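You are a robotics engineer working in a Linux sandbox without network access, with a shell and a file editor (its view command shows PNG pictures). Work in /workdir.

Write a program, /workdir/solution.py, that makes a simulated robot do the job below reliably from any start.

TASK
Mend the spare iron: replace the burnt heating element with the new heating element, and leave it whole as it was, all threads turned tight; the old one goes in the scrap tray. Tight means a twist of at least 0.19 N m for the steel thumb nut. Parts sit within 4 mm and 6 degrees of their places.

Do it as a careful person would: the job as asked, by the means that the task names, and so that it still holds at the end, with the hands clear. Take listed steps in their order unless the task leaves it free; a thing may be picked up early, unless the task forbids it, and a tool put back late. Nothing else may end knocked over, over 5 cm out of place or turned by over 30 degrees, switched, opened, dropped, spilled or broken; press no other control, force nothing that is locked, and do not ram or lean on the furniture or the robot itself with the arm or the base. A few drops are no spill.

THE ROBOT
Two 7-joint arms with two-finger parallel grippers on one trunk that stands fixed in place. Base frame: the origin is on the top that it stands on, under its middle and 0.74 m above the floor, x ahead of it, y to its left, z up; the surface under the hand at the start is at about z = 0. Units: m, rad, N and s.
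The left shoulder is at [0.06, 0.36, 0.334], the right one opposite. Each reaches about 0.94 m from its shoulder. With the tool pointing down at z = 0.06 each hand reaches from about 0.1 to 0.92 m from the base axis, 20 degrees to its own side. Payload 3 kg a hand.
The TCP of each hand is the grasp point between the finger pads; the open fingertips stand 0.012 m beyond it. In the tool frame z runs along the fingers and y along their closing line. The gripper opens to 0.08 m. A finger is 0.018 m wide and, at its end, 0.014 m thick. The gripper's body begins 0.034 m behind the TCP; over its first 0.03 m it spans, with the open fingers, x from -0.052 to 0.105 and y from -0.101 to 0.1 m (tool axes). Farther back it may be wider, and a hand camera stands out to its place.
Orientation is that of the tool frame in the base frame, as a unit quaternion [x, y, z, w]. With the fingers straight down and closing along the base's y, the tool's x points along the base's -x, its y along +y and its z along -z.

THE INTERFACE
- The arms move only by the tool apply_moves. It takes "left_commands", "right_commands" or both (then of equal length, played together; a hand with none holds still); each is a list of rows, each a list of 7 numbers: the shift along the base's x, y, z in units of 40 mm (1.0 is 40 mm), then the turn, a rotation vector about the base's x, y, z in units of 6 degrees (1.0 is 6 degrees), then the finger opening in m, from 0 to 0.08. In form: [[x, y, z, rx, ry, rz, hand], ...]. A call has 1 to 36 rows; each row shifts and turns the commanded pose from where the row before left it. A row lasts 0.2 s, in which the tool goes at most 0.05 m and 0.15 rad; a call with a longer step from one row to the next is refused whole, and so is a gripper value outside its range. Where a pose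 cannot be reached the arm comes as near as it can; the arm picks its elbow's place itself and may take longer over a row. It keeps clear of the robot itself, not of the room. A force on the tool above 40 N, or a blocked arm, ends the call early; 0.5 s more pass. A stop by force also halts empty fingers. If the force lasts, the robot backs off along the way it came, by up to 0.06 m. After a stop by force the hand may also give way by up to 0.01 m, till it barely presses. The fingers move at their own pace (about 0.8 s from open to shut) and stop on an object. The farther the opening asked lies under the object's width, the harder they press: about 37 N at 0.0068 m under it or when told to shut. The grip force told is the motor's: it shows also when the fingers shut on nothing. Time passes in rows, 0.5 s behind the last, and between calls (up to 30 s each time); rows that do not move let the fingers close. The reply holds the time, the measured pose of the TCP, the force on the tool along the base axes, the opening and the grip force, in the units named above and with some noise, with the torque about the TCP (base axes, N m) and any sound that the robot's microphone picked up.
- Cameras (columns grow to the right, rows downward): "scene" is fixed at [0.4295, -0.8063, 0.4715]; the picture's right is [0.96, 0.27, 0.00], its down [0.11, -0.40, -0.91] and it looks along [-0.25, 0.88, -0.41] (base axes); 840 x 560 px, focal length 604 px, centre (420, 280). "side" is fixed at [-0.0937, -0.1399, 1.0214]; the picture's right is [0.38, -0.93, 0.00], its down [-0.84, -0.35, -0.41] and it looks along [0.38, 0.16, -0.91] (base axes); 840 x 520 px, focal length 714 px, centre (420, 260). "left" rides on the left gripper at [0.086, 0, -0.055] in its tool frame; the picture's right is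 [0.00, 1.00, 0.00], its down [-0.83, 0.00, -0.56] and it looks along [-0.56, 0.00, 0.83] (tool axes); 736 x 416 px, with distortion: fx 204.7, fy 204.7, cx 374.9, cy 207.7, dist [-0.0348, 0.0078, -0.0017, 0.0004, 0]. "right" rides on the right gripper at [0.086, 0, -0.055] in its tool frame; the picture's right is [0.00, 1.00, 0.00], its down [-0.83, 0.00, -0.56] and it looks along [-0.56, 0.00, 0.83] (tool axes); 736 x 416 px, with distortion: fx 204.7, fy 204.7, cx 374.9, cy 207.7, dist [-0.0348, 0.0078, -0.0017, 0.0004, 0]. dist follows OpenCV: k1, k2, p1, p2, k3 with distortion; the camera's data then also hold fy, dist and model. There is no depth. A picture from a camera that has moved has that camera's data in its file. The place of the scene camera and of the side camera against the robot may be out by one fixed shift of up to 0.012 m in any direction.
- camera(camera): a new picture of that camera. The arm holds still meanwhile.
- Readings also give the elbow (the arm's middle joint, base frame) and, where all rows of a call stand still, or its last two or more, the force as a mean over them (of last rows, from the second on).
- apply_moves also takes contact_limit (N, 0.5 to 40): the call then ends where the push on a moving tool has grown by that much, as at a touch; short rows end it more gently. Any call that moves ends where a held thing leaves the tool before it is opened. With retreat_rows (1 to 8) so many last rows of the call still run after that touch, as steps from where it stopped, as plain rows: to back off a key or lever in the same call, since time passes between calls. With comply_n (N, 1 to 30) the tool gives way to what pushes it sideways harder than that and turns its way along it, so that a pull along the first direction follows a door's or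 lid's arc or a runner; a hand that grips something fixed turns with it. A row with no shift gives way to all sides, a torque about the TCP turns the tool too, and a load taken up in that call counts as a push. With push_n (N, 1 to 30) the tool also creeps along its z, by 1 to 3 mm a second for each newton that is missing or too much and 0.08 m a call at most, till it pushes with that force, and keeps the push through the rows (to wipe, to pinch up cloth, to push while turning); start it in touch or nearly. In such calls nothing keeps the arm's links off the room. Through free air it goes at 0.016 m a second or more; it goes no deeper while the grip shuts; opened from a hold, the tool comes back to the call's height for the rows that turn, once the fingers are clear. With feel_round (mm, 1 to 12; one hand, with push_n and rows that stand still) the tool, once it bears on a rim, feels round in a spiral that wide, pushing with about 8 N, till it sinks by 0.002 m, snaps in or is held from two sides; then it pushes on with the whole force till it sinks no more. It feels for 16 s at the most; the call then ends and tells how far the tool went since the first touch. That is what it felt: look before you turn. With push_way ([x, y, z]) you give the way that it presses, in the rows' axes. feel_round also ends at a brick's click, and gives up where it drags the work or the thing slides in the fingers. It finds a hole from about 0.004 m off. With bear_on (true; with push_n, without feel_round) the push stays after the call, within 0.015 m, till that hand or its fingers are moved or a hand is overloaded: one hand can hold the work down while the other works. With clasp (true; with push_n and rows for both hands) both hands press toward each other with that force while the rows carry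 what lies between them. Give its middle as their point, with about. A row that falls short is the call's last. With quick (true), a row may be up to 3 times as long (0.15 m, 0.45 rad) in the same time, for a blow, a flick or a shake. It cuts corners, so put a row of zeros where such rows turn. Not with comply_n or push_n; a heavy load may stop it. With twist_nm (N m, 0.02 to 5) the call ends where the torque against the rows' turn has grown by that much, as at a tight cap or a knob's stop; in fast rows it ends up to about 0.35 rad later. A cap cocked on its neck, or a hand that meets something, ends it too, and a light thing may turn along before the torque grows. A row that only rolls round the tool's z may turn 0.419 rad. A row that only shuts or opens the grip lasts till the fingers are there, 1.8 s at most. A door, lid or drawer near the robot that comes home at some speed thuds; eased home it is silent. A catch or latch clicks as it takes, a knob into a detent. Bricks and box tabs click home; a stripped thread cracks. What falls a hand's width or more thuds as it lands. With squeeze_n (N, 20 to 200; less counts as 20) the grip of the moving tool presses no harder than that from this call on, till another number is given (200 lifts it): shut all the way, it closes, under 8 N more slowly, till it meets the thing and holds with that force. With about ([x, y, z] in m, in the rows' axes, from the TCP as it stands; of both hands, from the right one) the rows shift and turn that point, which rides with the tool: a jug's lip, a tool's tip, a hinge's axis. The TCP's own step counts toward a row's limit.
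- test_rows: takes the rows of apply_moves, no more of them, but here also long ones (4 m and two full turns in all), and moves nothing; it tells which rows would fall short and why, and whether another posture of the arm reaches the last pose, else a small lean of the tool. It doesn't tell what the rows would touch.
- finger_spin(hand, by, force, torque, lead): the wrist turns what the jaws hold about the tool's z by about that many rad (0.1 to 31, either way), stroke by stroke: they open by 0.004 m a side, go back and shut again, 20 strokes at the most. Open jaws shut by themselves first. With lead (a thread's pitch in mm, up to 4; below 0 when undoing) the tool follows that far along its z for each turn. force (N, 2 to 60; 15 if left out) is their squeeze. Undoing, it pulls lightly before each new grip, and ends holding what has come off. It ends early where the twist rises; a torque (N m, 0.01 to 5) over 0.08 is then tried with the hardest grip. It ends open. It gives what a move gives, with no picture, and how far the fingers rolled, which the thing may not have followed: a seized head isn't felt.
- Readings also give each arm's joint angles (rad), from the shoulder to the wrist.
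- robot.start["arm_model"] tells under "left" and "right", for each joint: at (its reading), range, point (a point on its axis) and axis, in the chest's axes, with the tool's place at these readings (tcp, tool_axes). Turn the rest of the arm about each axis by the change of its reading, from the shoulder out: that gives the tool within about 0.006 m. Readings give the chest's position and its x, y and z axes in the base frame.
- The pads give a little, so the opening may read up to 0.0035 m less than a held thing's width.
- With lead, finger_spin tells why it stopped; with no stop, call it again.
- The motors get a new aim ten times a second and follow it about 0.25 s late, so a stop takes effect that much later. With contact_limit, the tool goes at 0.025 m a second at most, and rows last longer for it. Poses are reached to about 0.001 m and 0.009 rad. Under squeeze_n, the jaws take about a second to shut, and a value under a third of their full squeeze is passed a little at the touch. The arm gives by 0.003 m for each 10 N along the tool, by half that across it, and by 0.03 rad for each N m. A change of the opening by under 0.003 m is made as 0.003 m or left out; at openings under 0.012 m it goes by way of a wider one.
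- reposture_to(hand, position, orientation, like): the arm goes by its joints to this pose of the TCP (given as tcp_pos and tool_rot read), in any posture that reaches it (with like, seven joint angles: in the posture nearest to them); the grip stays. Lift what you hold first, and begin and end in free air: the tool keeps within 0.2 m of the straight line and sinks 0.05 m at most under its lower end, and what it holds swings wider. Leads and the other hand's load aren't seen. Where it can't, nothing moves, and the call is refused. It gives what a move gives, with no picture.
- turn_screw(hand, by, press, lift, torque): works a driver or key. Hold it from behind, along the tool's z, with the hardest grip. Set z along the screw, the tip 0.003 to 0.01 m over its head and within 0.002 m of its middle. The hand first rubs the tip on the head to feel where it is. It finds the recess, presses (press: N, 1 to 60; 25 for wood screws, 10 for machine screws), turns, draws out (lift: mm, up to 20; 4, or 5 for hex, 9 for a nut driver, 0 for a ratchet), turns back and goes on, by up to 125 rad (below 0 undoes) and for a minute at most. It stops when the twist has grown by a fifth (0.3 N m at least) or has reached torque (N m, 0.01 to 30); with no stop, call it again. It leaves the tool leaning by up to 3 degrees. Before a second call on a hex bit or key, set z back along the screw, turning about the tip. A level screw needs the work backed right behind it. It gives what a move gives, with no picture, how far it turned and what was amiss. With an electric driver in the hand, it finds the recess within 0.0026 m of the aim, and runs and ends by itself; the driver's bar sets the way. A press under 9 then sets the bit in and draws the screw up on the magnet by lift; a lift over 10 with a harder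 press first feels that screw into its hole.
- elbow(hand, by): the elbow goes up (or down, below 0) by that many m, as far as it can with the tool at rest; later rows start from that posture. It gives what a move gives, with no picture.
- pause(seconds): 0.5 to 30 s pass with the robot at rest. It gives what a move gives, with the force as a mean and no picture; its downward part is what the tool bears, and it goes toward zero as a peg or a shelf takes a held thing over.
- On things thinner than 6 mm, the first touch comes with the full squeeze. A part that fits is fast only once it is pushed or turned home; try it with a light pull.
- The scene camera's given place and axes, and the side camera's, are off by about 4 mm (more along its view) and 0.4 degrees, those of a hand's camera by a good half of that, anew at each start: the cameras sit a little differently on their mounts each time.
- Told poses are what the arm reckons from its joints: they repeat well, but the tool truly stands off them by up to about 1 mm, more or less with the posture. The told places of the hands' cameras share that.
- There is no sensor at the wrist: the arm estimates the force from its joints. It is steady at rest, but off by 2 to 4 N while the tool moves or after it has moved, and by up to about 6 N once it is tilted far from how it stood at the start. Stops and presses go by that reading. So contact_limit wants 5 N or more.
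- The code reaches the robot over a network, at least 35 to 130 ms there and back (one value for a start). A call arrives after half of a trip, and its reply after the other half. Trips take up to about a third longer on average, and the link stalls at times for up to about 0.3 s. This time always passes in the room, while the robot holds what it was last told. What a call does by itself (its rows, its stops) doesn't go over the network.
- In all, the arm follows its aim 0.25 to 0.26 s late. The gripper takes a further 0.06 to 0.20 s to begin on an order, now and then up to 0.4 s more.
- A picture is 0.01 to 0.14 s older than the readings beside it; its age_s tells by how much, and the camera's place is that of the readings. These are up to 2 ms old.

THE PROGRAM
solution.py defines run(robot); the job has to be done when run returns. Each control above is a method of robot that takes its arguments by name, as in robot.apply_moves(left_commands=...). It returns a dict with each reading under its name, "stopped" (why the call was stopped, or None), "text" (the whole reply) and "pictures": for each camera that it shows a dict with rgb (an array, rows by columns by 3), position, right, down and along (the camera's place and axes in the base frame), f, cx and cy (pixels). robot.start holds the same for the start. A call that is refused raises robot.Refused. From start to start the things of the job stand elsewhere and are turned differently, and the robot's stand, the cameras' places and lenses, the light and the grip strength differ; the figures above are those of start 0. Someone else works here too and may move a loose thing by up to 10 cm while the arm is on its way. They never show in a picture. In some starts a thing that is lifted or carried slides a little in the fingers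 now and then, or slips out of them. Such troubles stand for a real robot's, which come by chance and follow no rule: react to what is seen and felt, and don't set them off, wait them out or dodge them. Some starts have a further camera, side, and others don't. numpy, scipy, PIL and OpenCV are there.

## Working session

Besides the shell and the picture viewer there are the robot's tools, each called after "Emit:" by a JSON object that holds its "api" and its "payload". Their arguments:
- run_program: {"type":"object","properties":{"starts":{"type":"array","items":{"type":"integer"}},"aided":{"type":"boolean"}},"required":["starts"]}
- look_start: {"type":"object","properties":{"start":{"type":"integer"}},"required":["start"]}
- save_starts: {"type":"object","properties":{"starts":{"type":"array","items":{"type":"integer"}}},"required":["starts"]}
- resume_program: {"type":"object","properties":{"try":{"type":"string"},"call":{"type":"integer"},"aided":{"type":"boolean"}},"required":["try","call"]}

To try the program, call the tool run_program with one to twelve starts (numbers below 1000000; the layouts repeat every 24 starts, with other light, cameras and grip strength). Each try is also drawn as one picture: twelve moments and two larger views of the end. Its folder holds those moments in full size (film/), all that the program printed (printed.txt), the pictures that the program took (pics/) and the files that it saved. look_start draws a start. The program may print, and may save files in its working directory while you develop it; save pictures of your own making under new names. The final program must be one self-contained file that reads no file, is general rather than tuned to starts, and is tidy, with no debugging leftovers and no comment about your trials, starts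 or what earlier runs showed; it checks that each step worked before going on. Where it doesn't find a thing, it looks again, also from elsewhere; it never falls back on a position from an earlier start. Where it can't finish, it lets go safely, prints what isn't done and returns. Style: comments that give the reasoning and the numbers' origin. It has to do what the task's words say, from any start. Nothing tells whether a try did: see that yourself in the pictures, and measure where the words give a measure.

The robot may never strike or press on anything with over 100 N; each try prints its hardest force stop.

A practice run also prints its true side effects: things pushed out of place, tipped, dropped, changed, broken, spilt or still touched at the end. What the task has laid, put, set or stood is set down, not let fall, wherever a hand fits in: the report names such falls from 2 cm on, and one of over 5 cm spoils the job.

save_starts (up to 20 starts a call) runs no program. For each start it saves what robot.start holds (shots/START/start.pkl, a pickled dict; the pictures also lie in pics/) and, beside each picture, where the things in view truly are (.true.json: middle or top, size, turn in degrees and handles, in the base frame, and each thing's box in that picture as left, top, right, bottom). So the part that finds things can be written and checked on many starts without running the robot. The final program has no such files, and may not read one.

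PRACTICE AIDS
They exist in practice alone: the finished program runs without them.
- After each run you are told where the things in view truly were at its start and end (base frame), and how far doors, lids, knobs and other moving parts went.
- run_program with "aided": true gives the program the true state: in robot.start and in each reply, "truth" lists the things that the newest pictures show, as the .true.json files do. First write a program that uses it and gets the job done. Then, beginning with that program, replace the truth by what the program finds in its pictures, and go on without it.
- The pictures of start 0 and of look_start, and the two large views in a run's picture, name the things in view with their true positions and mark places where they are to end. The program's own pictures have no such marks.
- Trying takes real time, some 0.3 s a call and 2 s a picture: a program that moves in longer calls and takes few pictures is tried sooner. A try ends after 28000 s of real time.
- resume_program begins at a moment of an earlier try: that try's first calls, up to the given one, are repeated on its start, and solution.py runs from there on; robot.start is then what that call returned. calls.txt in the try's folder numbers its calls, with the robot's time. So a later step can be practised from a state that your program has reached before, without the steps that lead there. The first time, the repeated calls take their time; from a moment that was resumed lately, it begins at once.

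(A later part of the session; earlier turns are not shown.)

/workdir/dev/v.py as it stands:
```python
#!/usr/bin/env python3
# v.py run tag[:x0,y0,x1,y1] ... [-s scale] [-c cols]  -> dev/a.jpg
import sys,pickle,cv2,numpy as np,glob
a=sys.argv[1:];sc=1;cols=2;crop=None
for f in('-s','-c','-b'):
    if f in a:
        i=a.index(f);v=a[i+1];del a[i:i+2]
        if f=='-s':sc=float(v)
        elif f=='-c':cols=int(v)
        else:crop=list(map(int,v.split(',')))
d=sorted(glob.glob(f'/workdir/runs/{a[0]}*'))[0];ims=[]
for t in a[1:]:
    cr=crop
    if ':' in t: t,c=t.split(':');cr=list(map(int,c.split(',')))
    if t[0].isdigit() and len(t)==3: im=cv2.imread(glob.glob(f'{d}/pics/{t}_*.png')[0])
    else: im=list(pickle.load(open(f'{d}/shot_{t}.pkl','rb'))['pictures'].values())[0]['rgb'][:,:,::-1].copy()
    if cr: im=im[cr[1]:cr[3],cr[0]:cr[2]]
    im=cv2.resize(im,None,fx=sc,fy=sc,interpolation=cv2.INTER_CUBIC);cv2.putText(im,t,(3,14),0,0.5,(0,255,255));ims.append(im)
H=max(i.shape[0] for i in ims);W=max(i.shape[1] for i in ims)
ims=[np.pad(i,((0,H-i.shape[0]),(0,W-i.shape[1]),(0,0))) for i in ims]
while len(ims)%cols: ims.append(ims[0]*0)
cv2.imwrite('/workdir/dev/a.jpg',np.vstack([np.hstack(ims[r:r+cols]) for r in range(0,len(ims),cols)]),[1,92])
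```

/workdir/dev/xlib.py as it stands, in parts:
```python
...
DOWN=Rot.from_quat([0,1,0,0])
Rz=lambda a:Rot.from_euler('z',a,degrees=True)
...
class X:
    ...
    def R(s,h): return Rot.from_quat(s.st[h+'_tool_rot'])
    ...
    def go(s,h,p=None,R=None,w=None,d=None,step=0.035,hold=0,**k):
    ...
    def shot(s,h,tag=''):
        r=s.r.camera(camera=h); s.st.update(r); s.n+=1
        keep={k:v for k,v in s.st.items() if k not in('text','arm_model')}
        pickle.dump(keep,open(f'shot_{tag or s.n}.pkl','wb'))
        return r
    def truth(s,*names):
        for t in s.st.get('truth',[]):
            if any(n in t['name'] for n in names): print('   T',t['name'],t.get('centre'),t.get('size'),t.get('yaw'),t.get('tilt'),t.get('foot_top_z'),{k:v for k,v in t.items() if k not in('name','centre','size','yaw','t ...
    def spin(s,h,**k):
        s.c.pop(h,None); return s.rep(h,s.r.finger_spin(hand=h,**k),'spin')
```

View /workdir/dev/b.jpg

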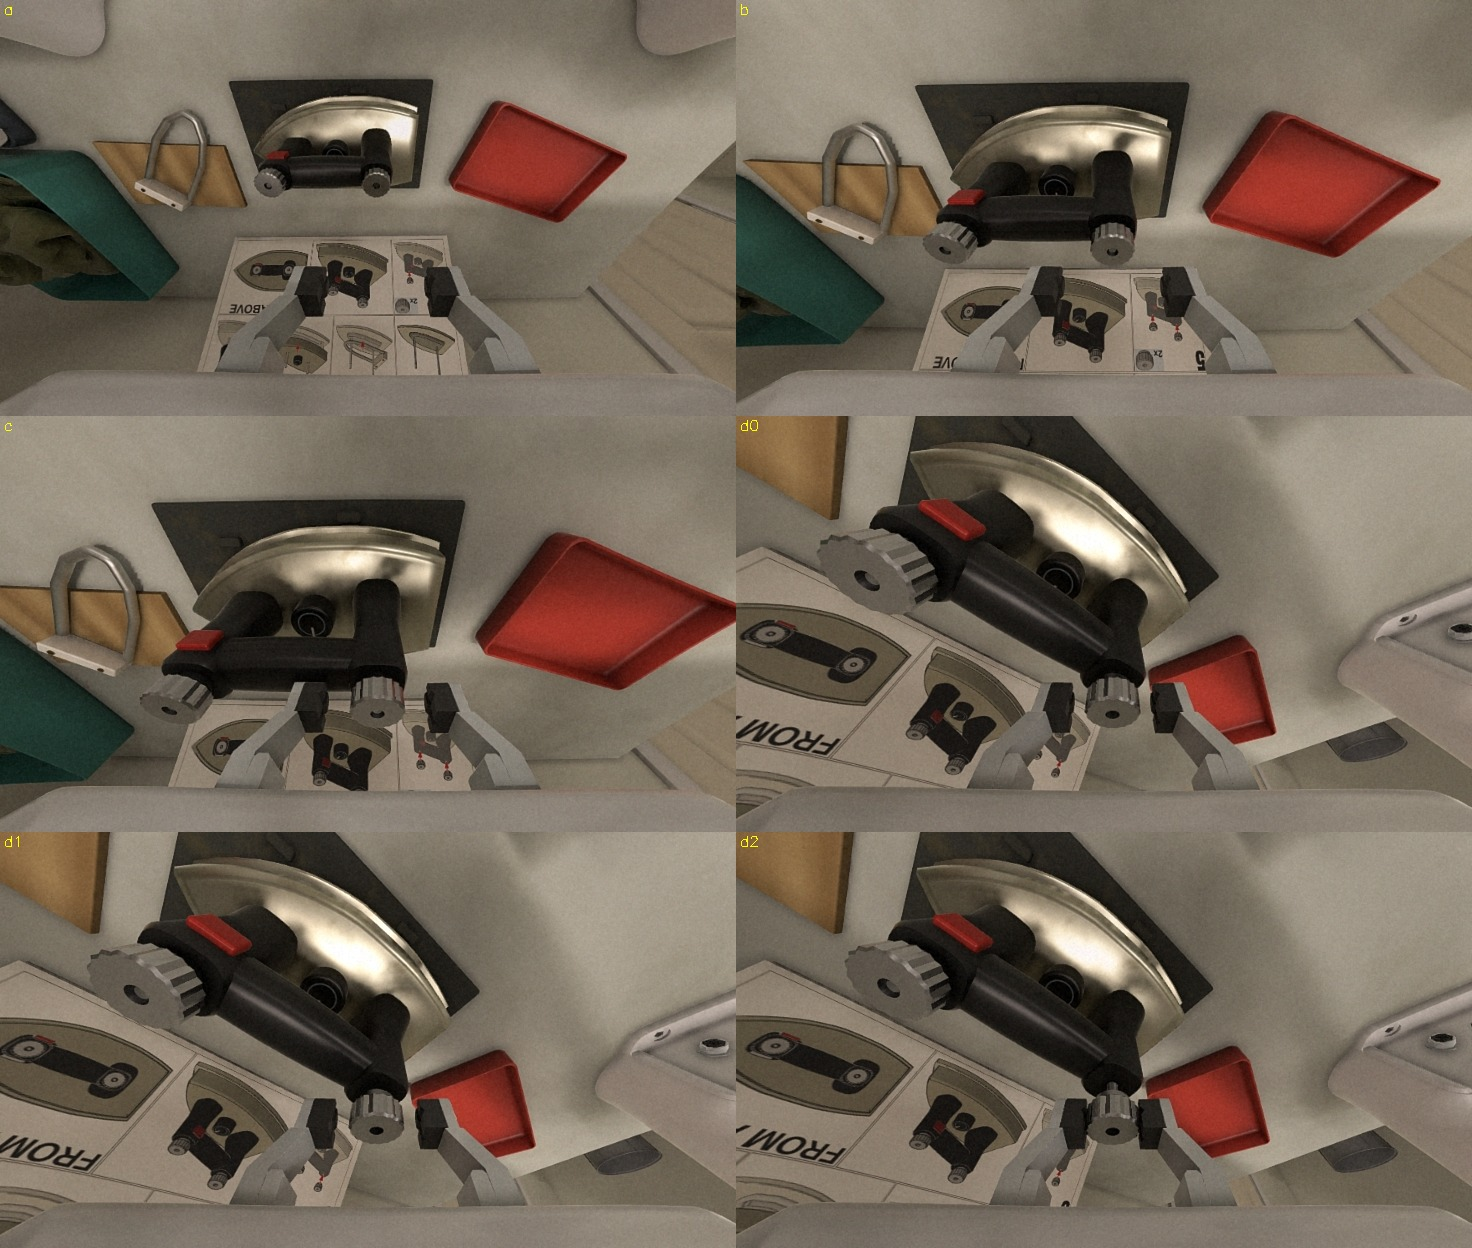

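View /workdir/dev/a.jpg

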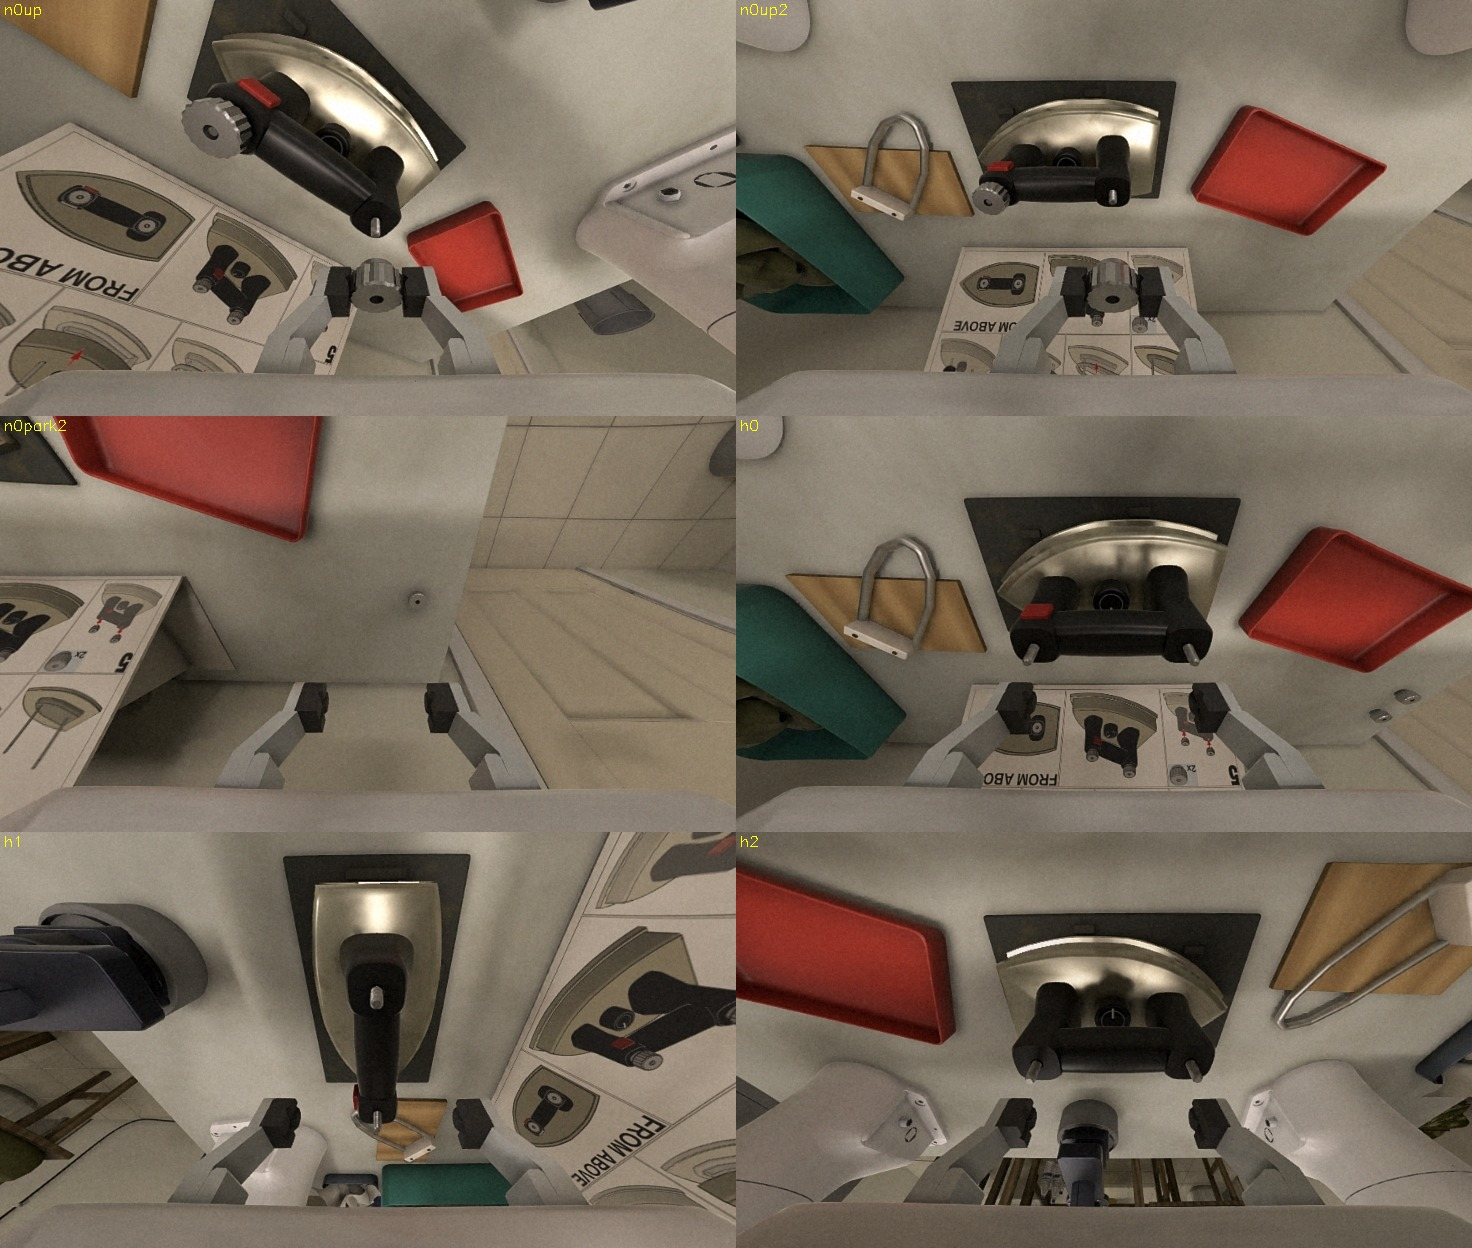

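```bash
cd /workdir; python3 dev/v.py 012 k0 kg kup kpark e0 e2 -c 2; cp dev/a.jpg dev/b.jpg; python3 dev/v.py 014 og oup oup0 t -c 2; cp dev/a.jpg dev/c.jpg;  python3 dev/v.py 006 hg hup -c 2; cp dev/a.jpg dev/d.jpg; python3 dev/v.py 009 hlow hpark -c 2; python3 -c "
import cv2,numpy as np
cv2.imwrite('dev/c.jpg',np.vstack([cv2.imread('dev/'+f+'.jpg') for f in 'cda']))"
```

```text
(no output)
```

View /workdir/dev/b.jpg

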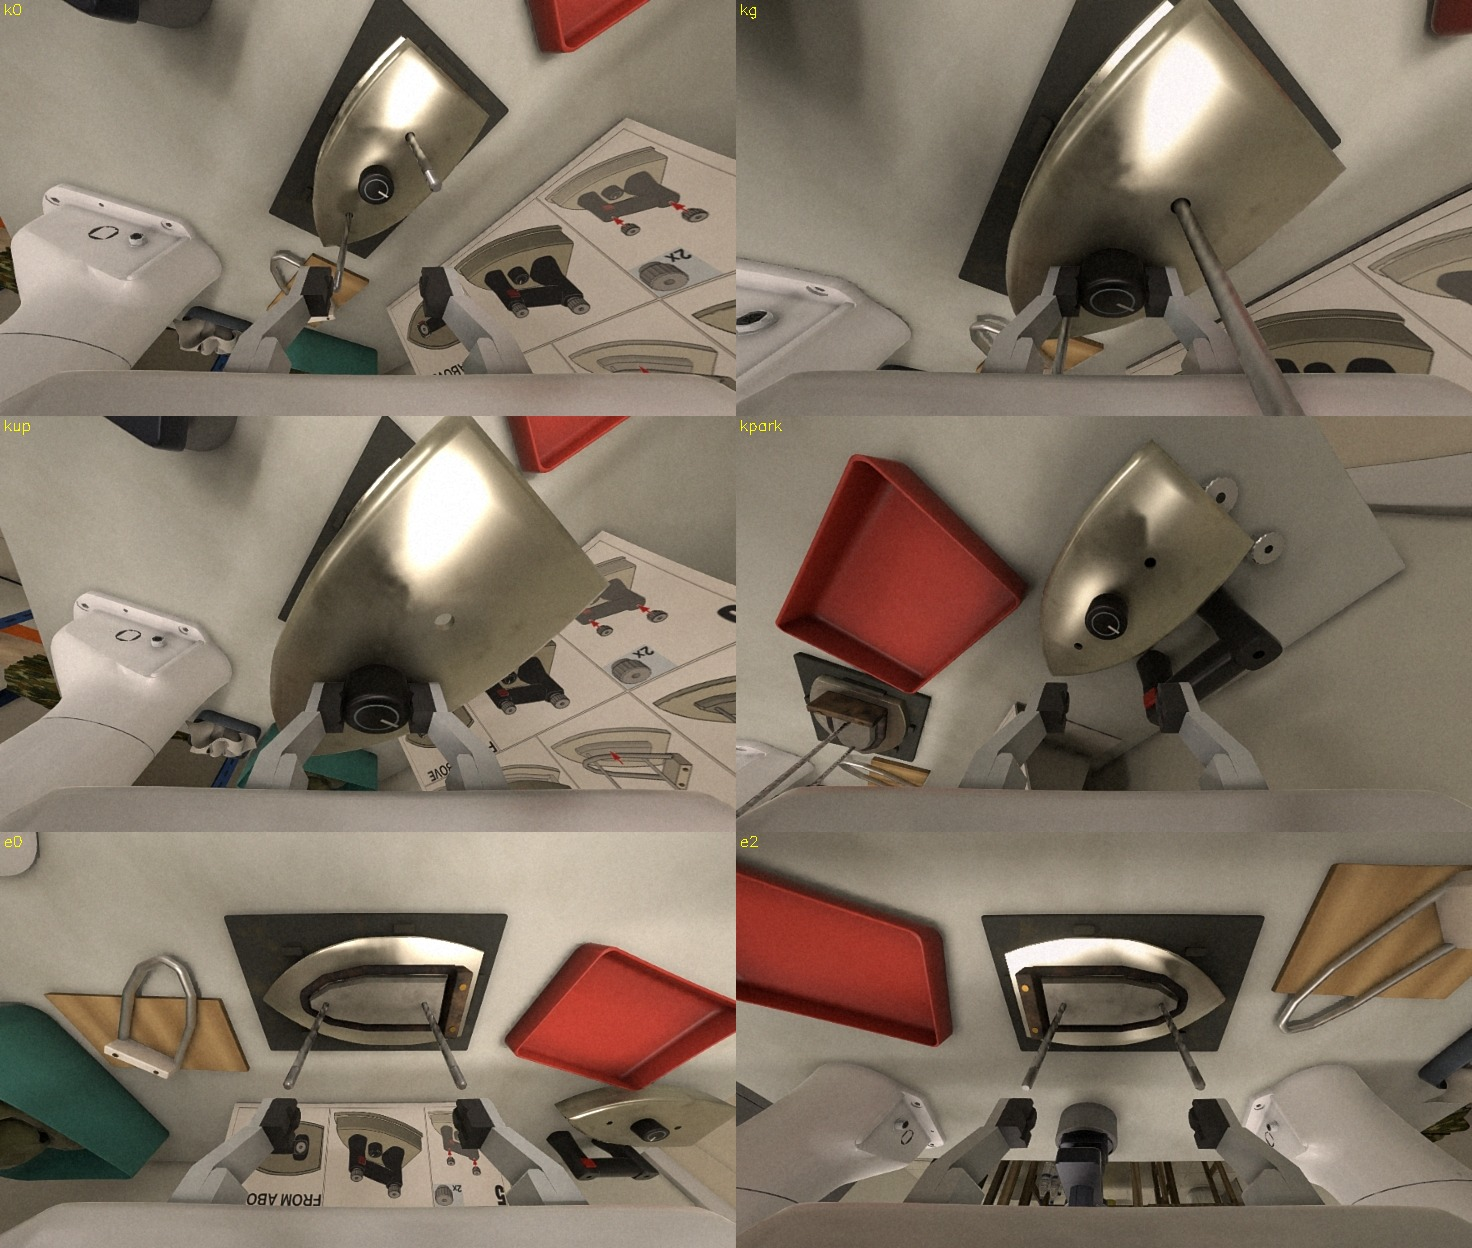

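View /workdir/dev/c.jpg

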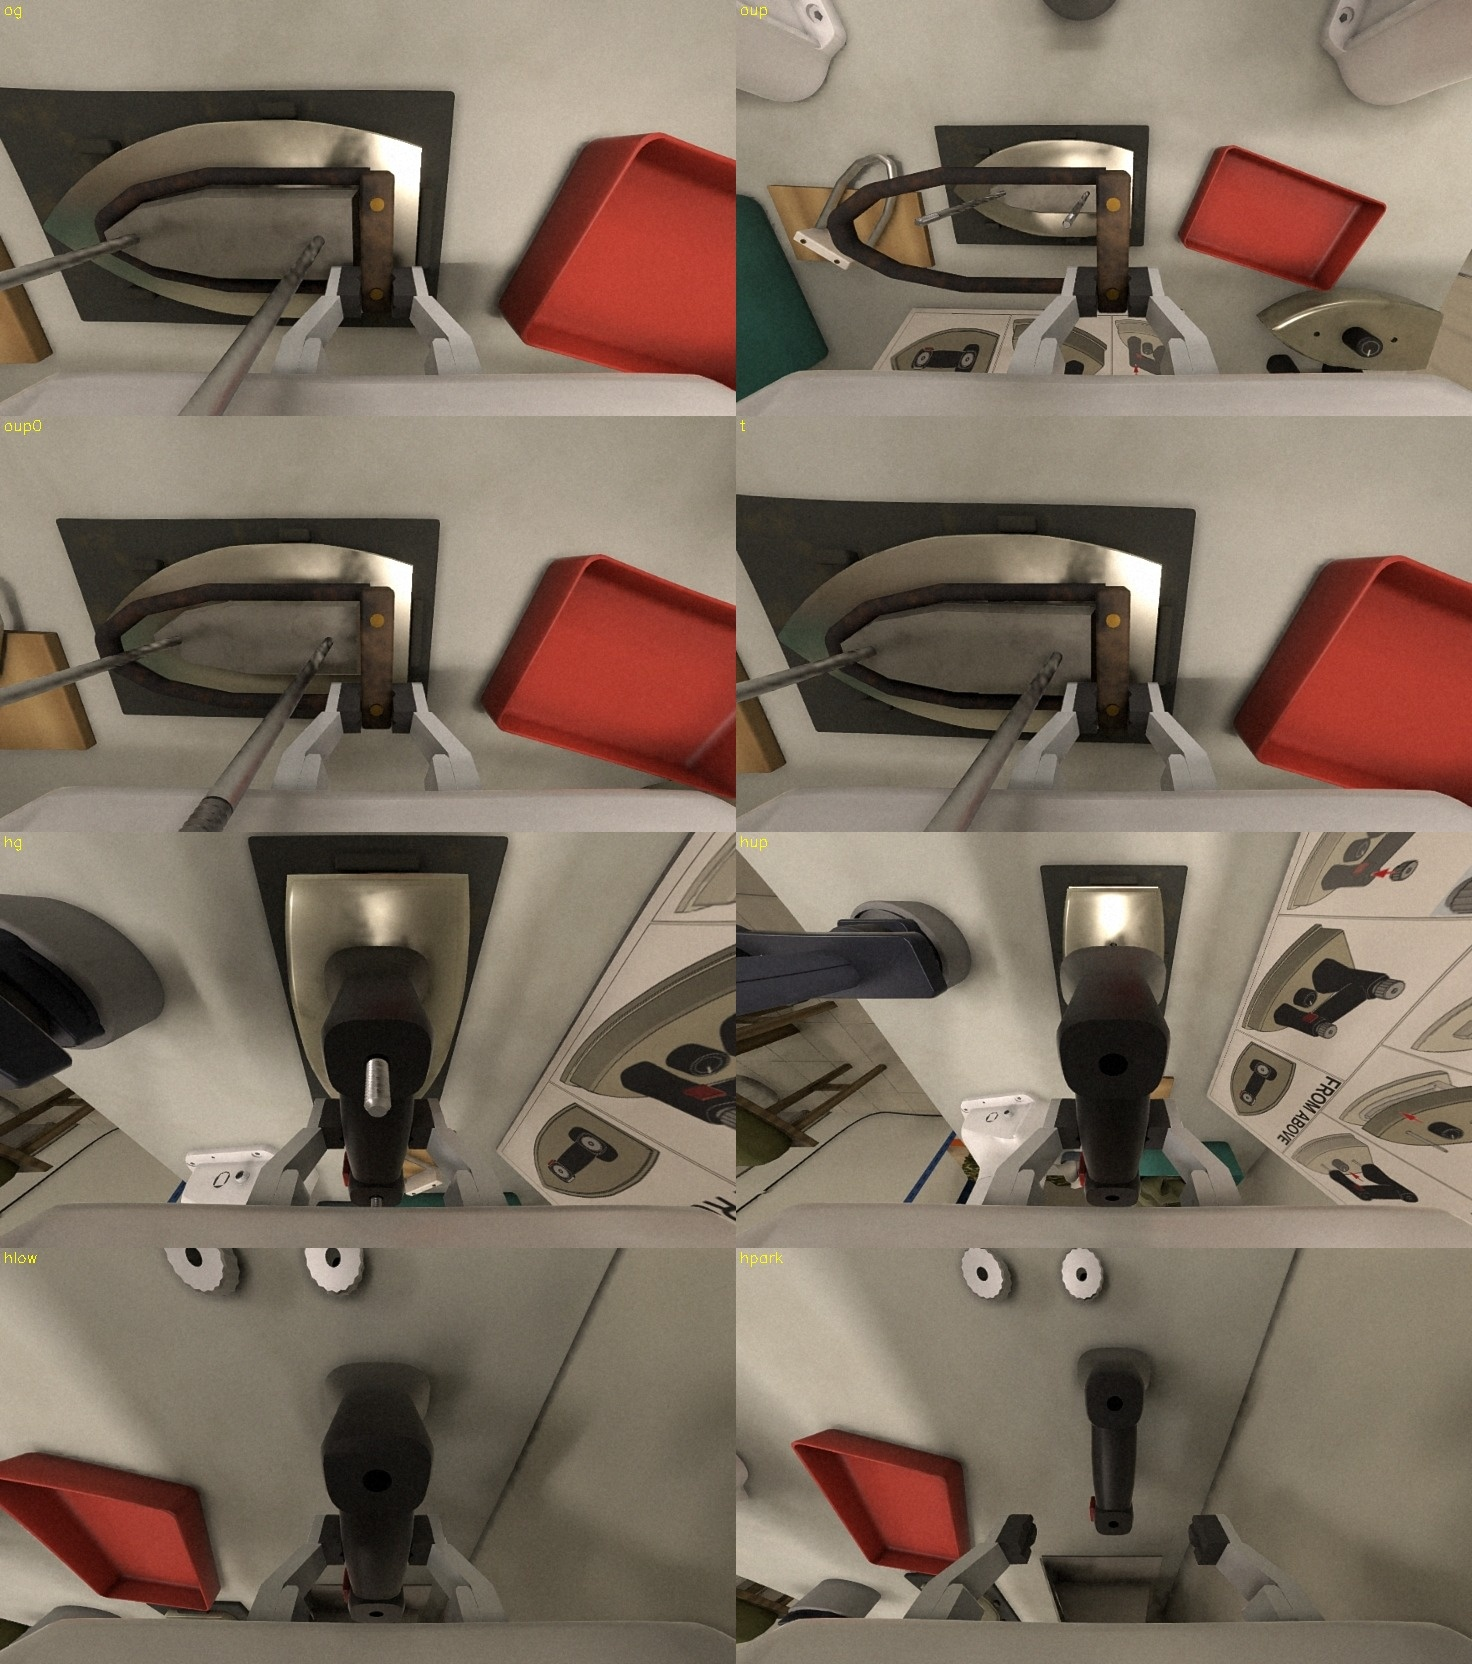

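```bash
cd /workdir; cat dev/mk.sh; cat runs/004_start0/calls.txt | cut -c1-200; cat runs/004_start0/printed.txt | cut -c1-400 | tail -30; cat dev/e3.py | head -40
```

```text
cat /workdir/dev/xlib.py "$1" > /workdir/solution.py
1 1.8 s apply_moves
2 3.8 s apply_moves
3 3.9 s camera
4 5.1 s apply_moves
5 6.0 s apply_moves
6 6.8 s apply_moves
7 7.6 s apply_moves
8 7.7 s camera
9 9.4 s apply_moves
10 9.5 s camera
11 84.1 s finger_spin
12 84.2 s camera
13 146.0 s finger_spin
14 146.1 s camera
15 191.1 s finger_spin
16 191.2 s camera
spin t=146.0 l p=[0.2344, 0.0079, 0.1459] e=[0.2, -0.5, 41.0] F=[-0.8, -0.5, 0.4] M=[-0.2, -0.14, -0.18] w=0.0405 g=0.0 q7=1.738  fingers rolled: -12.566 | strokes: 5
   T steel thumb nut [0.235, 0.008, 0.139] [0.026, 0.025, 0.017] 128.0 0 [0.13, 0.147] {}
   T steel thumb nut [0.235, -0.09, 0.134] [0.026, 0.025, 0.017] -90.0 0 [0.126, 0.143] {}
   T spare iron sole [0.235, -0.05, 0.074] [0.222, 0.12, 0.133] -90.0 0 [0.008, 0.141] {}
spin t=191.1 l p=[0.2344, 0.008, 0.1523] e=[0.2, -0.7, 40.7] F=[-0.3, -0.4, -0.8] M=[-0.29, 0.06, -0.13] w=0.0254 g=17.3 q7=1.723 it has come off its thread and is still held fingers rolled: -9.425 | strokes: 4 | stopped: it has come off its thread and is still held
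   T steel thumb nut [0.235, 0.008, 0.145] [0.026, 0.025, 0.017] -54.0 0 [0.137, 0.154] {}
   T steel thumb nut [0.235, -0.09, 0.134] [0.026, 0.025, 0.017] -90.0 0 [0.126, 0.143] {}
   T spare iron sole [0.235, -0.05, 0.074] [0.222, 0.12, 0.133] -90.0 0 [0.008, 0.141] {}
t: 191.1
left_tcp_pos: [0.2344, 0.008, 0.1523]
left_tool_rot: [-0.348, 0.938, 0.004, 0.005]
left_contact_force: [-0.3, -0.4, -0.8]
left_moment: [-0.29, 0.06, -0.13]
left_gripper_width: 0.0254
left_finger_force: 17.3
left_joint angles: [0.464, -0.131, 0.681, 2.742, 0.147, 0.513, 1.723]
left_elbow: [0.0569, 0.3039, 0.656]
right_tcp_pos: [0.3993, -0.4196, 0.3797]
right_tool_rot: [0.0, 1.0, 0.0, 0.0]
right_contact_force: [-2.7, 1.5, -1.0]
right_moment: [-0.23, -0.16, 0.1]
right_gripper_width: 0.08
right_finger_force: 0.0
right_joint angles: [-0.009, -0.684, -0.14, 2.574, -0.093, 1.248, -0.089]
right_elbow: [-0.0759, -0.3699, 0.631]
chest position: [-0.0001, 0.0001, 0.334]
chest axes: [[1.0, 0.0, 0.0], [0.0, 1.0, 0.0], [0.0, 0.0, 1.0]]
fingers rolled: -9.425
strokes: 4
stopped: it has come off its thread and is still held
def run(robot):
    x=X(robot); L='left'; Q=Rz(-90)*DOWN
    x.go(L,w=0.0); x.shot(L,'hg')
    x.go(L,d=[0,0,0.02],step=0.005,hold=3); x.go(L,d=[0,0,0.09],step=0.015,hold=3); x.shot(L,'hup'); x.truth('handle','cover','sole')
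    x.go(L,[0.35,0.2,0.25]);x.go(L,[0.53,0.37,0.25]); x.go(L,[0.53,0.37,0.08]); x.shot(L,'hlow')
    x.go(L,d=[0,0,-0.03],contact_limit=6); x.go(L,w=0.08); x.go(L,d=[0,0,0.06]); x.shot(L,'hpark'); x.truth('handle')
    x.go(L,[0.5,0.37,0.13],DOWN); x.shot(L,'hpark2')
    x.go(L,[0.4,0.25,0.22]); x.go(L,[0.235,-0.04,0.2]); x.go(L,[0.235,-0.04,0.16]);x.shot(L,'c0')
    x.go(L,[0.235,-0.04,0.16],Q); x.shot(L,'c1')
    x.go(L,[0.235,-0.04,0.16],Rz(-180)*DOWN); x.shot(L,'c2')
    x.go(L,[0.235,-0.04,0.16],Q)
    x.go(L,[0.235,-0.04,0.16],DOWN)
    x.go(L,[0.235,-0.04,0.115],contact_limit=8); x.shot(L,'c3')
```

```bash
cd /workdir; cat > dev/e12.py <<'E'
def run(robot):
    x=X(robot); L='left'; x.w[L]=0.0
    x.go(L,hold=3,squeeze_n=25); 
    x.go(L,d=[0,0,0.025],step=0.01,hold=2); x.shot(L,'up'); x.truth('nut')
    x.go(L,R=DOWN,hold=2)
    base=x.c[L][0].copy(); base[2]=0.162
    for dx,dy in[(0,0),(0.001,0),(0.002,0),(0.003,0),(0,-0.001),(0,-0.002),(0,-0.003)]:
        x.go(L,base+[dx,dy,0],hold=3); print('off',dx,dy)
        x.go(L,d=[0,0,-0.016],step=0.001,contact_limit=5); x.go(L,hold=3); x.shot(L,'t'); x.truth('nut')
        x.go(L,d=[0,0,0.012],step=0.005)
    x.go(L,base+[0.001,0,0],hold=3)
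    x.go(L,d=[0,0,-0.016],step=0.001,contact_limit=5); x.go(L,hold=3); x.shot(L,'on'); x.truth('nut')
    for i in range(6):
        r=x.spin(L,by=31,lead=1.0,torque=0.25); x.shot(L,f's{i}'); x.truth('nut','sole')
        if r['stopped']: break
    print(r['text'])
E
sh dev/mk.sh dev/e12.py
```

```text
(no output)
```

Emit:
{"api": "resume_program", "payload": {"try": "runs/004_start0", "call": 16, "aided": true}}

```text
start 0: the program ran to its end; ended at 410 s after 49 calls; force stops 0; side effects: none; picture: runs/017_start0/film.png
truly, at the start (base frame, m): heating element middle [0.257, -0.294, 0.019], turned 140.0 degrees; iron cover middle [0.235, -0.047, 0.044], turned -90.0 degrees; iron handle middle [0.235, -0.041, 0.089], turned -90.0 degrees; steel thumb nut middle [0.235, 0.008, 0.134], turned -90.0 degrees; steel thumb nut middle [0.235, -0.09, 0.134], turned -90.0 degrees; scrap top [0.274, 0.247, 0.004], turned -108.0 degrees; spare iron leaflet middle [0.516, -0.062, 0.133], turned -89.0 degrees; spare part board middle [0.291, -0.321, 0.004], turned -92.0 degrees; scrap tray middle [0.274, 0.247, 0.015], turned -108.0 degrees; spare iron sole middle [0.235, -0.05, 0.074], turned -90.0 degrees; repair mat middle [0.235, -0.05, 0.008], turned -90.0 degrees
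truly, at the end (base frame, m): heating element middle [0.257, -0.294, 0.019], turned 140.0 degrees; iron cover middle [0.235, -0.047, 0.044], turned -90.0 degrees; iron handle middle [0.235, -0.041, 0.089], turned -90.0 degrees; steel thumb nut middle [0.235, 0.008, 0.134], turned -116.0 degrees; steel thumb nut middle [0.235, -0.09, 0.134], turned -90.0 degrees; scrap top [0.274, 0.247, 0.004], turned -108.0 degrees; spare iron sole middle [0.235, -0.05, 0.074], turned -90.0 degrees; repair mat middle [0.235, -0.05, 0.008], turned -90.0 degrees; scrap tray middle [0.274, 0.247, 0.015], turned -108.0 degrees; spare iron leaflet middle [0.516, -0.062, 0.133], turned -89.0 degrees; olive t-shirt middle [0.373, -0.546, 0.049], its own corners (two of the hem, then the upper outer ends) [[0.39, -0.625, 0.006], [0.361, -0.53, 0.005], [0.481, -0.617, 0.017], [0.317, -0.61, 0.005]], the middle of its top edge [0.41, -0.463, 0.011], 11% lying open; spare part board middle [0.291, -0.321, 0.004], turned -92.0 degrees; tee tub middle [0.39, -0.545, 0.04], turned -90.0 degrees; pressing cloth middle [0.168, -0.563, 0.023], its own corners [[0.121, -0.641, 0.026], [0.22, -0.636, 0.01], [0.213, -0.489, 0.03], [0.079, -0.504, 0.029]], 31% lying open
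t hand): 
go t=252.6 l p=[0.2349, 0.0082, 0.1469] e=[0.2, -0.2, 0.2] F=[-1.0, 1.3, -0.9] w=0.0253 g=20.6  sh=(128, 3)  
   T steel thumb nut [0.235, 0.008, 0.14] [0.026, 0.025, 0.017] -99.0 0 [0.132, 0.149] {}
   T steel thumb nut [0.235, -0.09, 0.134] [0.026, 0.025, 0.017] -90.0 0 [0.126, 0.143] {}
spin t=316.7 l p=[0.2348, 0.0087, 0.1426] e=[0.3, -0.8, 109.9] F=[-0.7, 0.7, 0.9] w=0.039 g=0.1  sh=(114, 1)  fingers rolled: 20.071 | strokes: 7
   T steel thumb nut [0.235, 0.008, 0.137] [0.026, 0.025, 0.017] -171.0 0 [0.128, 0.145] {}
   T steel thumb nut [0.235, -0.09, 0.134] [0.026, 0.025, 0.017] -90.0 0 [0.126, 0.143] {}
   T spare iron sole [0.235, -0.05, 0.074] [0.222, 0.12, 0.133] -90.0 0 [0.008, 0.141] {}
spin t=378.1 l p=[0.2351, 0.0081, 0.1401] e=[-0.1, -1.2, 109.4] F=[-0.4, -0.1, 1.0] w=0.0395 g=0.1  sh=(113, 1)  fingers rolled: 15.708 | strokes: 6
   T steel thumb nut [0.235, 0.008, 0.134] [0.026, 0.025, 0.017] 1.0 0 [0.126, 0.143] {}
   T steel thumb nut [0.235, -0.09, 0.134] [0.026, 0.025, 0.017] -90.0 0 [0.126, 0.143] {}
   T spare iron sole [0.235, -0.05, 0.074] [0.222, 0.12, 0.133] -90.0 0 [0.008, 0.141] {}
spin t=410.3 l p=[0.2347, 0.0079, 0.1393] e=[-0.2, 0.8, -125.8] F=[-0.1, 0.2, -0.1] w=0.0381 g=0.0  sh=(116, 2) the twist at the wrist rose to fingers rolled: 1.92 | strokes: 4
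   T steel thumb nut [0.235, 0.008, 0.134] [0.026, 0.025, 0.017] -116.0 0 [0.126, 0.143] {}
   T steel thumb nut [0.235, -0.09, 0.134] [0.026, 0.025, 0.017] -90.0 0 [0.126, 0.143] {}
   T spare iron sole [0.235, -0.05, 0.074] [0.222, 0.12, 0.133] -90.0 0 [0.008, 0.141] {}
t: 410.3
left_tcp_pos: [0.2347, 0.0079, 0.1393]
left_tool_rot: [0.89, 0.455, 0.005, -0.005]
left_contact_force: [-0.1, 0.2, -0.1]
left_mean force: [-0.09, 0.09, -0.11]
left_moment: [-0.31, -0.01, -0.12]
left_gripper_width: 0.0381
left_finger_force: 0.0
left_joint angles: [0.658, -0.07, 0.466, 2.744, 0.047, 0.471, -1.115]
left_elbow: [0.078, 0.2989, 0.654]
right_tcp_pos: [0.3993, -0.4196, 0.3797]
right_tool_rot: [0.0, 1.0, 0.0, 0.0]
right_contact_force: [-2.6, 1.6, -0.9]
right_mean force: [-2.65, 1.68, -0.94]
right_moment: [-0.26, -0.24, 0.14]
right_gripper_width: 0.08
right_finger_force: 0.0
right_joint angles: [-0.01, -0.684, -0.138, 2.574, -0.093, 1.248, -0.089]
right_elbow: [-0.0761, -0.3699, 0.6312]
chest position: [-0.0001, 0.0001, 0.334]
chest axes: [[1.0, 0.0, 0.0], [0.0, 1.0, 0.0], [0.0, 0.0, 1.0]]
fingers rolled: 1.92
strokes: 4
stopped: the twist at the wrist rose to the torque asked for
```

```bash
cd /workdir; grep -v "0.235, -0.09" runs/017_start0/printed.txt | cut -c1-220 | head -70
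```

```text
go t=192.6 l p=[0.2344, 0.0082, 0.152] e=[0.2, -0.7, 40.7] F=[-0.2, -0.5, -0.9] w=0.0254 g=21.4  sh=(138, 5)  
go t=194.3 l p=[0.2341, 0.0078, 0.1767] e=[0.2, -0.7, 40.7] F=[0.6, 0.2, -1.5] w=0.0254 g=21.8  sh=(160, 8)  
   T steel thumb nut [0.235, 0.008, 0.17] [0.026, 0.025, 0.017] -54.0 0 [0.161, 0.178] {}
go t=196.6 l p=[0.2342, 0.0075, 0.1766] e=[0.1, -0.2, 0.1] F=[-0.7, -0.1, -0.8] w=0.0254 g=22.1  sh=(152, 6)  
go t=198.0 l p=[0.2341, 0.0072, 0.162] e=[0.2, -0.2, 0.2] F=[-0.2, 0.3, -0.7] w=0.0254 g=22.8  sh=(142, 5)  
off 0 0
go t=202.1 l p=[0.2341, 0.0082, 0.1472] e=[0.2, -0.2, 0.2] F=[-0.6, 0.8, 0.4] w=0.0254 g=21.8  sh=(128, 3) stopped in row 17 (left hand): 
go t=203.6 l p=[0.2341, 0.0082, 0.1472] e=[0.2, -0.2, 0.2] F=[-0.5, 0.7, 0.1] w=0.0254 g=22.0  sh=(128, 3)  
   T steel thumb nut [0.235, 0.008, 0.14] [0.026, 0.025, 0.017] -95.0 0 [0.132, 0.149] {}
go t=204.9 l p=[0.2341, 0.0078, 0.1599] e=[0.1, -0.2, 0.1] F=[-0.4, -0.2, -1.6] w=0.0254 g=21.4  sh=(140, 5)  
go t=206.3 l p=[0.2351, 0.0081, 0.1621] e=[0.1, -0.2, 0.2] F=[-0.4, 0.0, -0.8] w=0.0254 g=21.9  sh=(141, 5)  
off 0.001 0
go t=208.9 l p=[0.2349, 0.0082, 0.1562] e=[0.2, -0.2, 0.2] F=[0.1, 0.2, 0.3] w=0.0254 g=22.5  sh=(136, 4) stopped in row 10 (left hand): 
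go t=210.3 l p=[0.2349, 0.0081, 0.1563] e=[0.1, -0.2, 0.2] F=[0.1, 0.4, 0.5] w=0.0254 g=21.8  sh=(137, 4)  
   T steel thumb nut [0.236, 0.008, 0.149] [0.026, 0.025, 0.017] -95.0 0 [0.141, 0.158] {}
go t=211.6 l p=[0.2348, 0.0079, 0.1675] e=[0.1, -0.2, 0.2] F=[-0.4, 0.5, -0.4] w=0.0254 g=21.7  sh=(146, 5)  
go t=213.1 l p=[0.2366, 0.0077, 0.1616] e=[0.1, -0.2, 0.2] F=[0.0, -0.1, 0.4] w=0.0254 g=21.7  sh=(140, 5)  
off 0.002 0
go t=215.6 l p=[0.2367, 0.0077, 0.1558] e=[0.2, -0.2, 0.2] F=[-0.3, 1.1, 0.3] w=0.0254 g=22.3  sh=(135, 4) stopped in row 9 (left hand):  
go t=217.0 l p=[0.2367, 0.0076, 0.1558] e=[0.2, -0.2, 0.2] F=[-0.2, 1.1, 0.4] w=0.0254 g=21.9  sh=(135, 4)  
   T steel thumb nut [0.237, 0.008, 0.149] [0.026, 0.025, 0.017] -96.0 2 [0.14, 0.158] {}
go t=218.3 l p=[0.2365, 0.0077, 0.1681] e=[0.1, -0.2, 0.2] F=[-1.7, 1.2, -1.5] w=0.0254 g=21.6  sh=(145, 5)  
go t=219.7 l p=[0.2374, 0.0079, 0.1618] e=[0.1, -0.2, 0.2] F=[-0.3, 0.8, 0.1] w=0.0254 g=21.5  sh=(139, 5)  
off 0.003 0
go t=222.3 l p=[0.2378, 0.008, 0.1557] e=[0.2, -0.2, 0.2] F=[0.2, 0.9, 2.1] w=0.0253 g=22.0  sh=(134, 4) stopped in row 10 (left hand): 
go t=223.7 l p=[0.2378, 0.008, 0.1558] e=[0.2, -0.2, 0.2] F=[0.1, 0.7, 1.7] w=0.0253 g=21.6  sh=(134, 4)  
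   T steel thumb nut [0.238, 0.008, 0.149] [0.026, 0.025, 0.017] -96.0 3 [0.14, 0.158] {}
go t=225.1 l p=[0.2372, 0.0079, 0.1681] e=[0.1, -0.2, 0.2] F=[0.2, 0.3, -1.3] w=0.0253 g=21.4  sh=(144, 5)  
go t=226.5 l p=[0.2342, 0.0069, 0.162] e=[0.1, -0.2, 0.2] F=[0.3, 0.3, -0.3] w=0.0253 g=21.9  sh=(141, 5)  
off 0 -0.001
go t=229.1 l p=[0.2345, 0.0074, 0.1558] e=[0.2, -0.2, 0.2] F=[-0.1, 0.3, 0.8] w=0.0253 g=21.7  sh=(136, 4) stopped in row 10 (left hand): 
go t=230.5 l p=[0.2346, 0.0074, 0.1559] e=[0.1, -0.2, 0.2] F=[-0.2, 0.3, 0.7] w=0.0253 g=21.8  sh=(136, 4)  
   T steel thumb nut [0.235, 0.007, 0.149] [0.026, 0.025, 0.017] -96.0 3 [0.14, 0.159] {}
go t=231.8 l p=[0.2341, 0.0071, 0.1672] e=[0.1, -0.2, 0.1] F=[0.5, -0.2, -0.8] w=0.0253 g=21.4  sh=(146, 5)  
go t=233.2 l p=[0.2345, 0.0062, 0.1619] e=[0.1, -0.2, 0.2] F=[-0.3, -0.1, 0.2] w=0.0253 g=21.8  sh=(141, 5)  
off 0 -0.002
go t=235.8 l p=[0.234, 0.006, 0.1556] e=[0.2, -0.2, 0.2] F=[0.1, 0.5, 2.4] w=0.0253 g=21.3  sh=(136, 4) stopped in row 10 (left hand): 
go t=237.2 l p=[0.234, 0.006, 0.1559] e=[0.2, -0.2, 0.2] F=[0.2, 0.3, 2.4] w=0.0253 g=21.4  sh=(136, 4)  
   T steel thumb nut [0.235, 0.006, 0.149] [0.026, 0.025, 0.017] -97.0 3 [0.14, 0.159] {}
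go t=238.6 l p=[0.2338, 0.006, 0.1672] e=[0.1, -0.2, 0.1] F=[1.4, -1.3, -1.1] w=0.0253 g=21.0  sh=(146, 5)  
go t=240.0 l p=[0.2343, 0.0045, 0.1617] e=[0.1, -0.2, 0.2] F=[-0.2, -0.4, -0.3] w=0.0253 g=21.4  sh=(140, 5)  
off 0 -0.003
go t=242.7 l p=[0.2346, 0.0047, 0.1555] e=[0.2, -0.2, 0.2] F=[0.0, 0.9, 1.8] w=0.0253 g=21.2  sh=(135, 4) stopped in row 11 (left hand): 
go t=244.1 l p=[0.2346, 0.0048, 0.1556] e=[0.2, -0.2, 0.2] F=[0.0, 0.8, 1.8] w=0.0253 g=21.3  sh=(135, 4)  
   T steel thumb nut [0.235, 0.005, 0.149] [0.026, 0.025, 0.017] -97.0 3 [0.14, 0.158] {}
go t=245.5 l p=[0.234, 0.0047, 0.1673] e=[0.1, -0.2, 0.1] F=[0.9, 1.0, -1.8] w=0.0253 g=21.1  sh=(145, 5)  
go t=246.9 l p=[0.235, 0.0076, 0.1618] e=[0.2, -0.2, 0.2] F=[0.0, 0.7, 0.1] w=0.0253 g=21.2  sh=(141, 5)  
go t=251.2 l p=[0.2349, 0.0082, 0.1469] e=[0.2, -0.2, 0.2] F=[-0.7, 0.8, -0.7] w=0.0253 g=20.3  sh=(128, 3) stopped in row 17 (left hand): 
go t=252.6 l p=[0.2349, 0.0082, 0.1469] e=[0.2, -0.2, 0.2] F=[-1.0, 1.3, -0.9] w=0.0253 g=20.6  sh=(128, 3)  
   T steel thumb nut [0.235, 0.008, 0.14] [0.026, 0.025, 0.017] -99.0 0 [0.132, 0.149] {}
spin t=316.7 l p=[0.2348, 0.0087, 0.1426] e=[0.3, -0.8, 109.9] F=[-0.7, 0.7, 0.9] w=0.039 g=0.1  sh=(114, 1)  fingers rolled: 20.071 | strokes: 7
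   T steel thumb nut [0.235, 0.008, 0.137] [0.026, 0.025, 0.017] -171.0 0 [0.128, 0.145] {}
   T spare iron sole [0.235, -0.05, 0.074] [0.222, 0.12, 0.133] -90.0 0 [0.008, 0.141] {}
spin t=378.1 l p=[0.2351, 0.0081, 0.1401] e=[-0.1, -1.2, 109.4] F=[-0.4, -0.1, 1.0] w=0.0395 g=0.1  sh=(113, 1)  fingers rolled: 15.708 | strokes: 6
   T steel thumb nut [0.235, 0.008, 0.134] [0.026, 0.025, 0.017] 1.0 0 [0.126, 0.143] {}
   T spare iron sole [0.235, -0.05, 0.074] [0.222, 0.12, 0.133] -90.0 0 [0.008, 0.141] {}
spin t=410.3 l p=[0.2347, 0.0079, 0.1393] e=[-0.2, 0.8, -125.8] F=[-0.1, 0.2, -0.1] w=0.0381 g=0.0  sh=(116, 2) the twist at the wrist rose to fingers rolled: 1.92 | strokes: 4
   T steel thumb nut [0.235, 0.008, 0.134] [0.026, 0.025, 0.017] -116.0 0 [0.126, 0.143] {}
   T spare iron sole [0.235, -0.05, 0.074] [0.222, 0.12, 0.133] -90.0 0 [0.008, 0.141] {}
t: 410.3
left_tcp_pos: [0.2347, 0.0079, 0.1393]
left_tool_rot: [0.89, 0.455, 0.005, -0.005]
left_contact_force: [-0.1, 0.2, -0.1]
left_mean force: [-0.09, 0.09, -0.11]
left_moment: [-0.31, -0.01, -0.12]
left_gripper_width: 0.0381
left_finger_force: 0.0
left_joint angles: [0.658, -0.07, 0.466, 2.744, 0.047, 0.471, -1.115]
left_elbow: [0.078, 0.2989, 0.654]
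right_tcp_pos: [0.3993, -0.4196, 0.3797]
```

```bash
cd /workdir
cat > dev/e13.py <<'E'
def run(robot):
    x=X(robot); L='left'; x.w[L]=0.04
    x.go(L,[0.235,0.008,0.141],Rz(0)*DOWN,hold=3)
    x.go(L,w=0.0,hold=6,squeeze_n=200); x.shot(L,'a'); x.truth('nut')
    def m():
        r=x.r.pause(seconds=0.6); x.st.update(r); return r['left_moment']
    print(m(),m(),m())
    a=0
    x.quiet=True
    for s in [2]*12+[-2]*40:
        a+=s; r=x.go(L,R=Rz(a)*DOWN,hold=2)
        mm=m(); 
        y=(x.R(L)*DOWN.inv()).as_euler('xyz',degrees=True)[2]
        x.shot(L,'t'); tt=[t['yaw'] for t in x.st['truth'] if 'nut' in t['name'] or 'sole' in t['name']]
        print(a,round(y,1),r['left_moment'][2],mm[2],tt,r['left_finger_force'])
E
sh dev/mk.sh dev/e13.py
```

```text
(no output)
```

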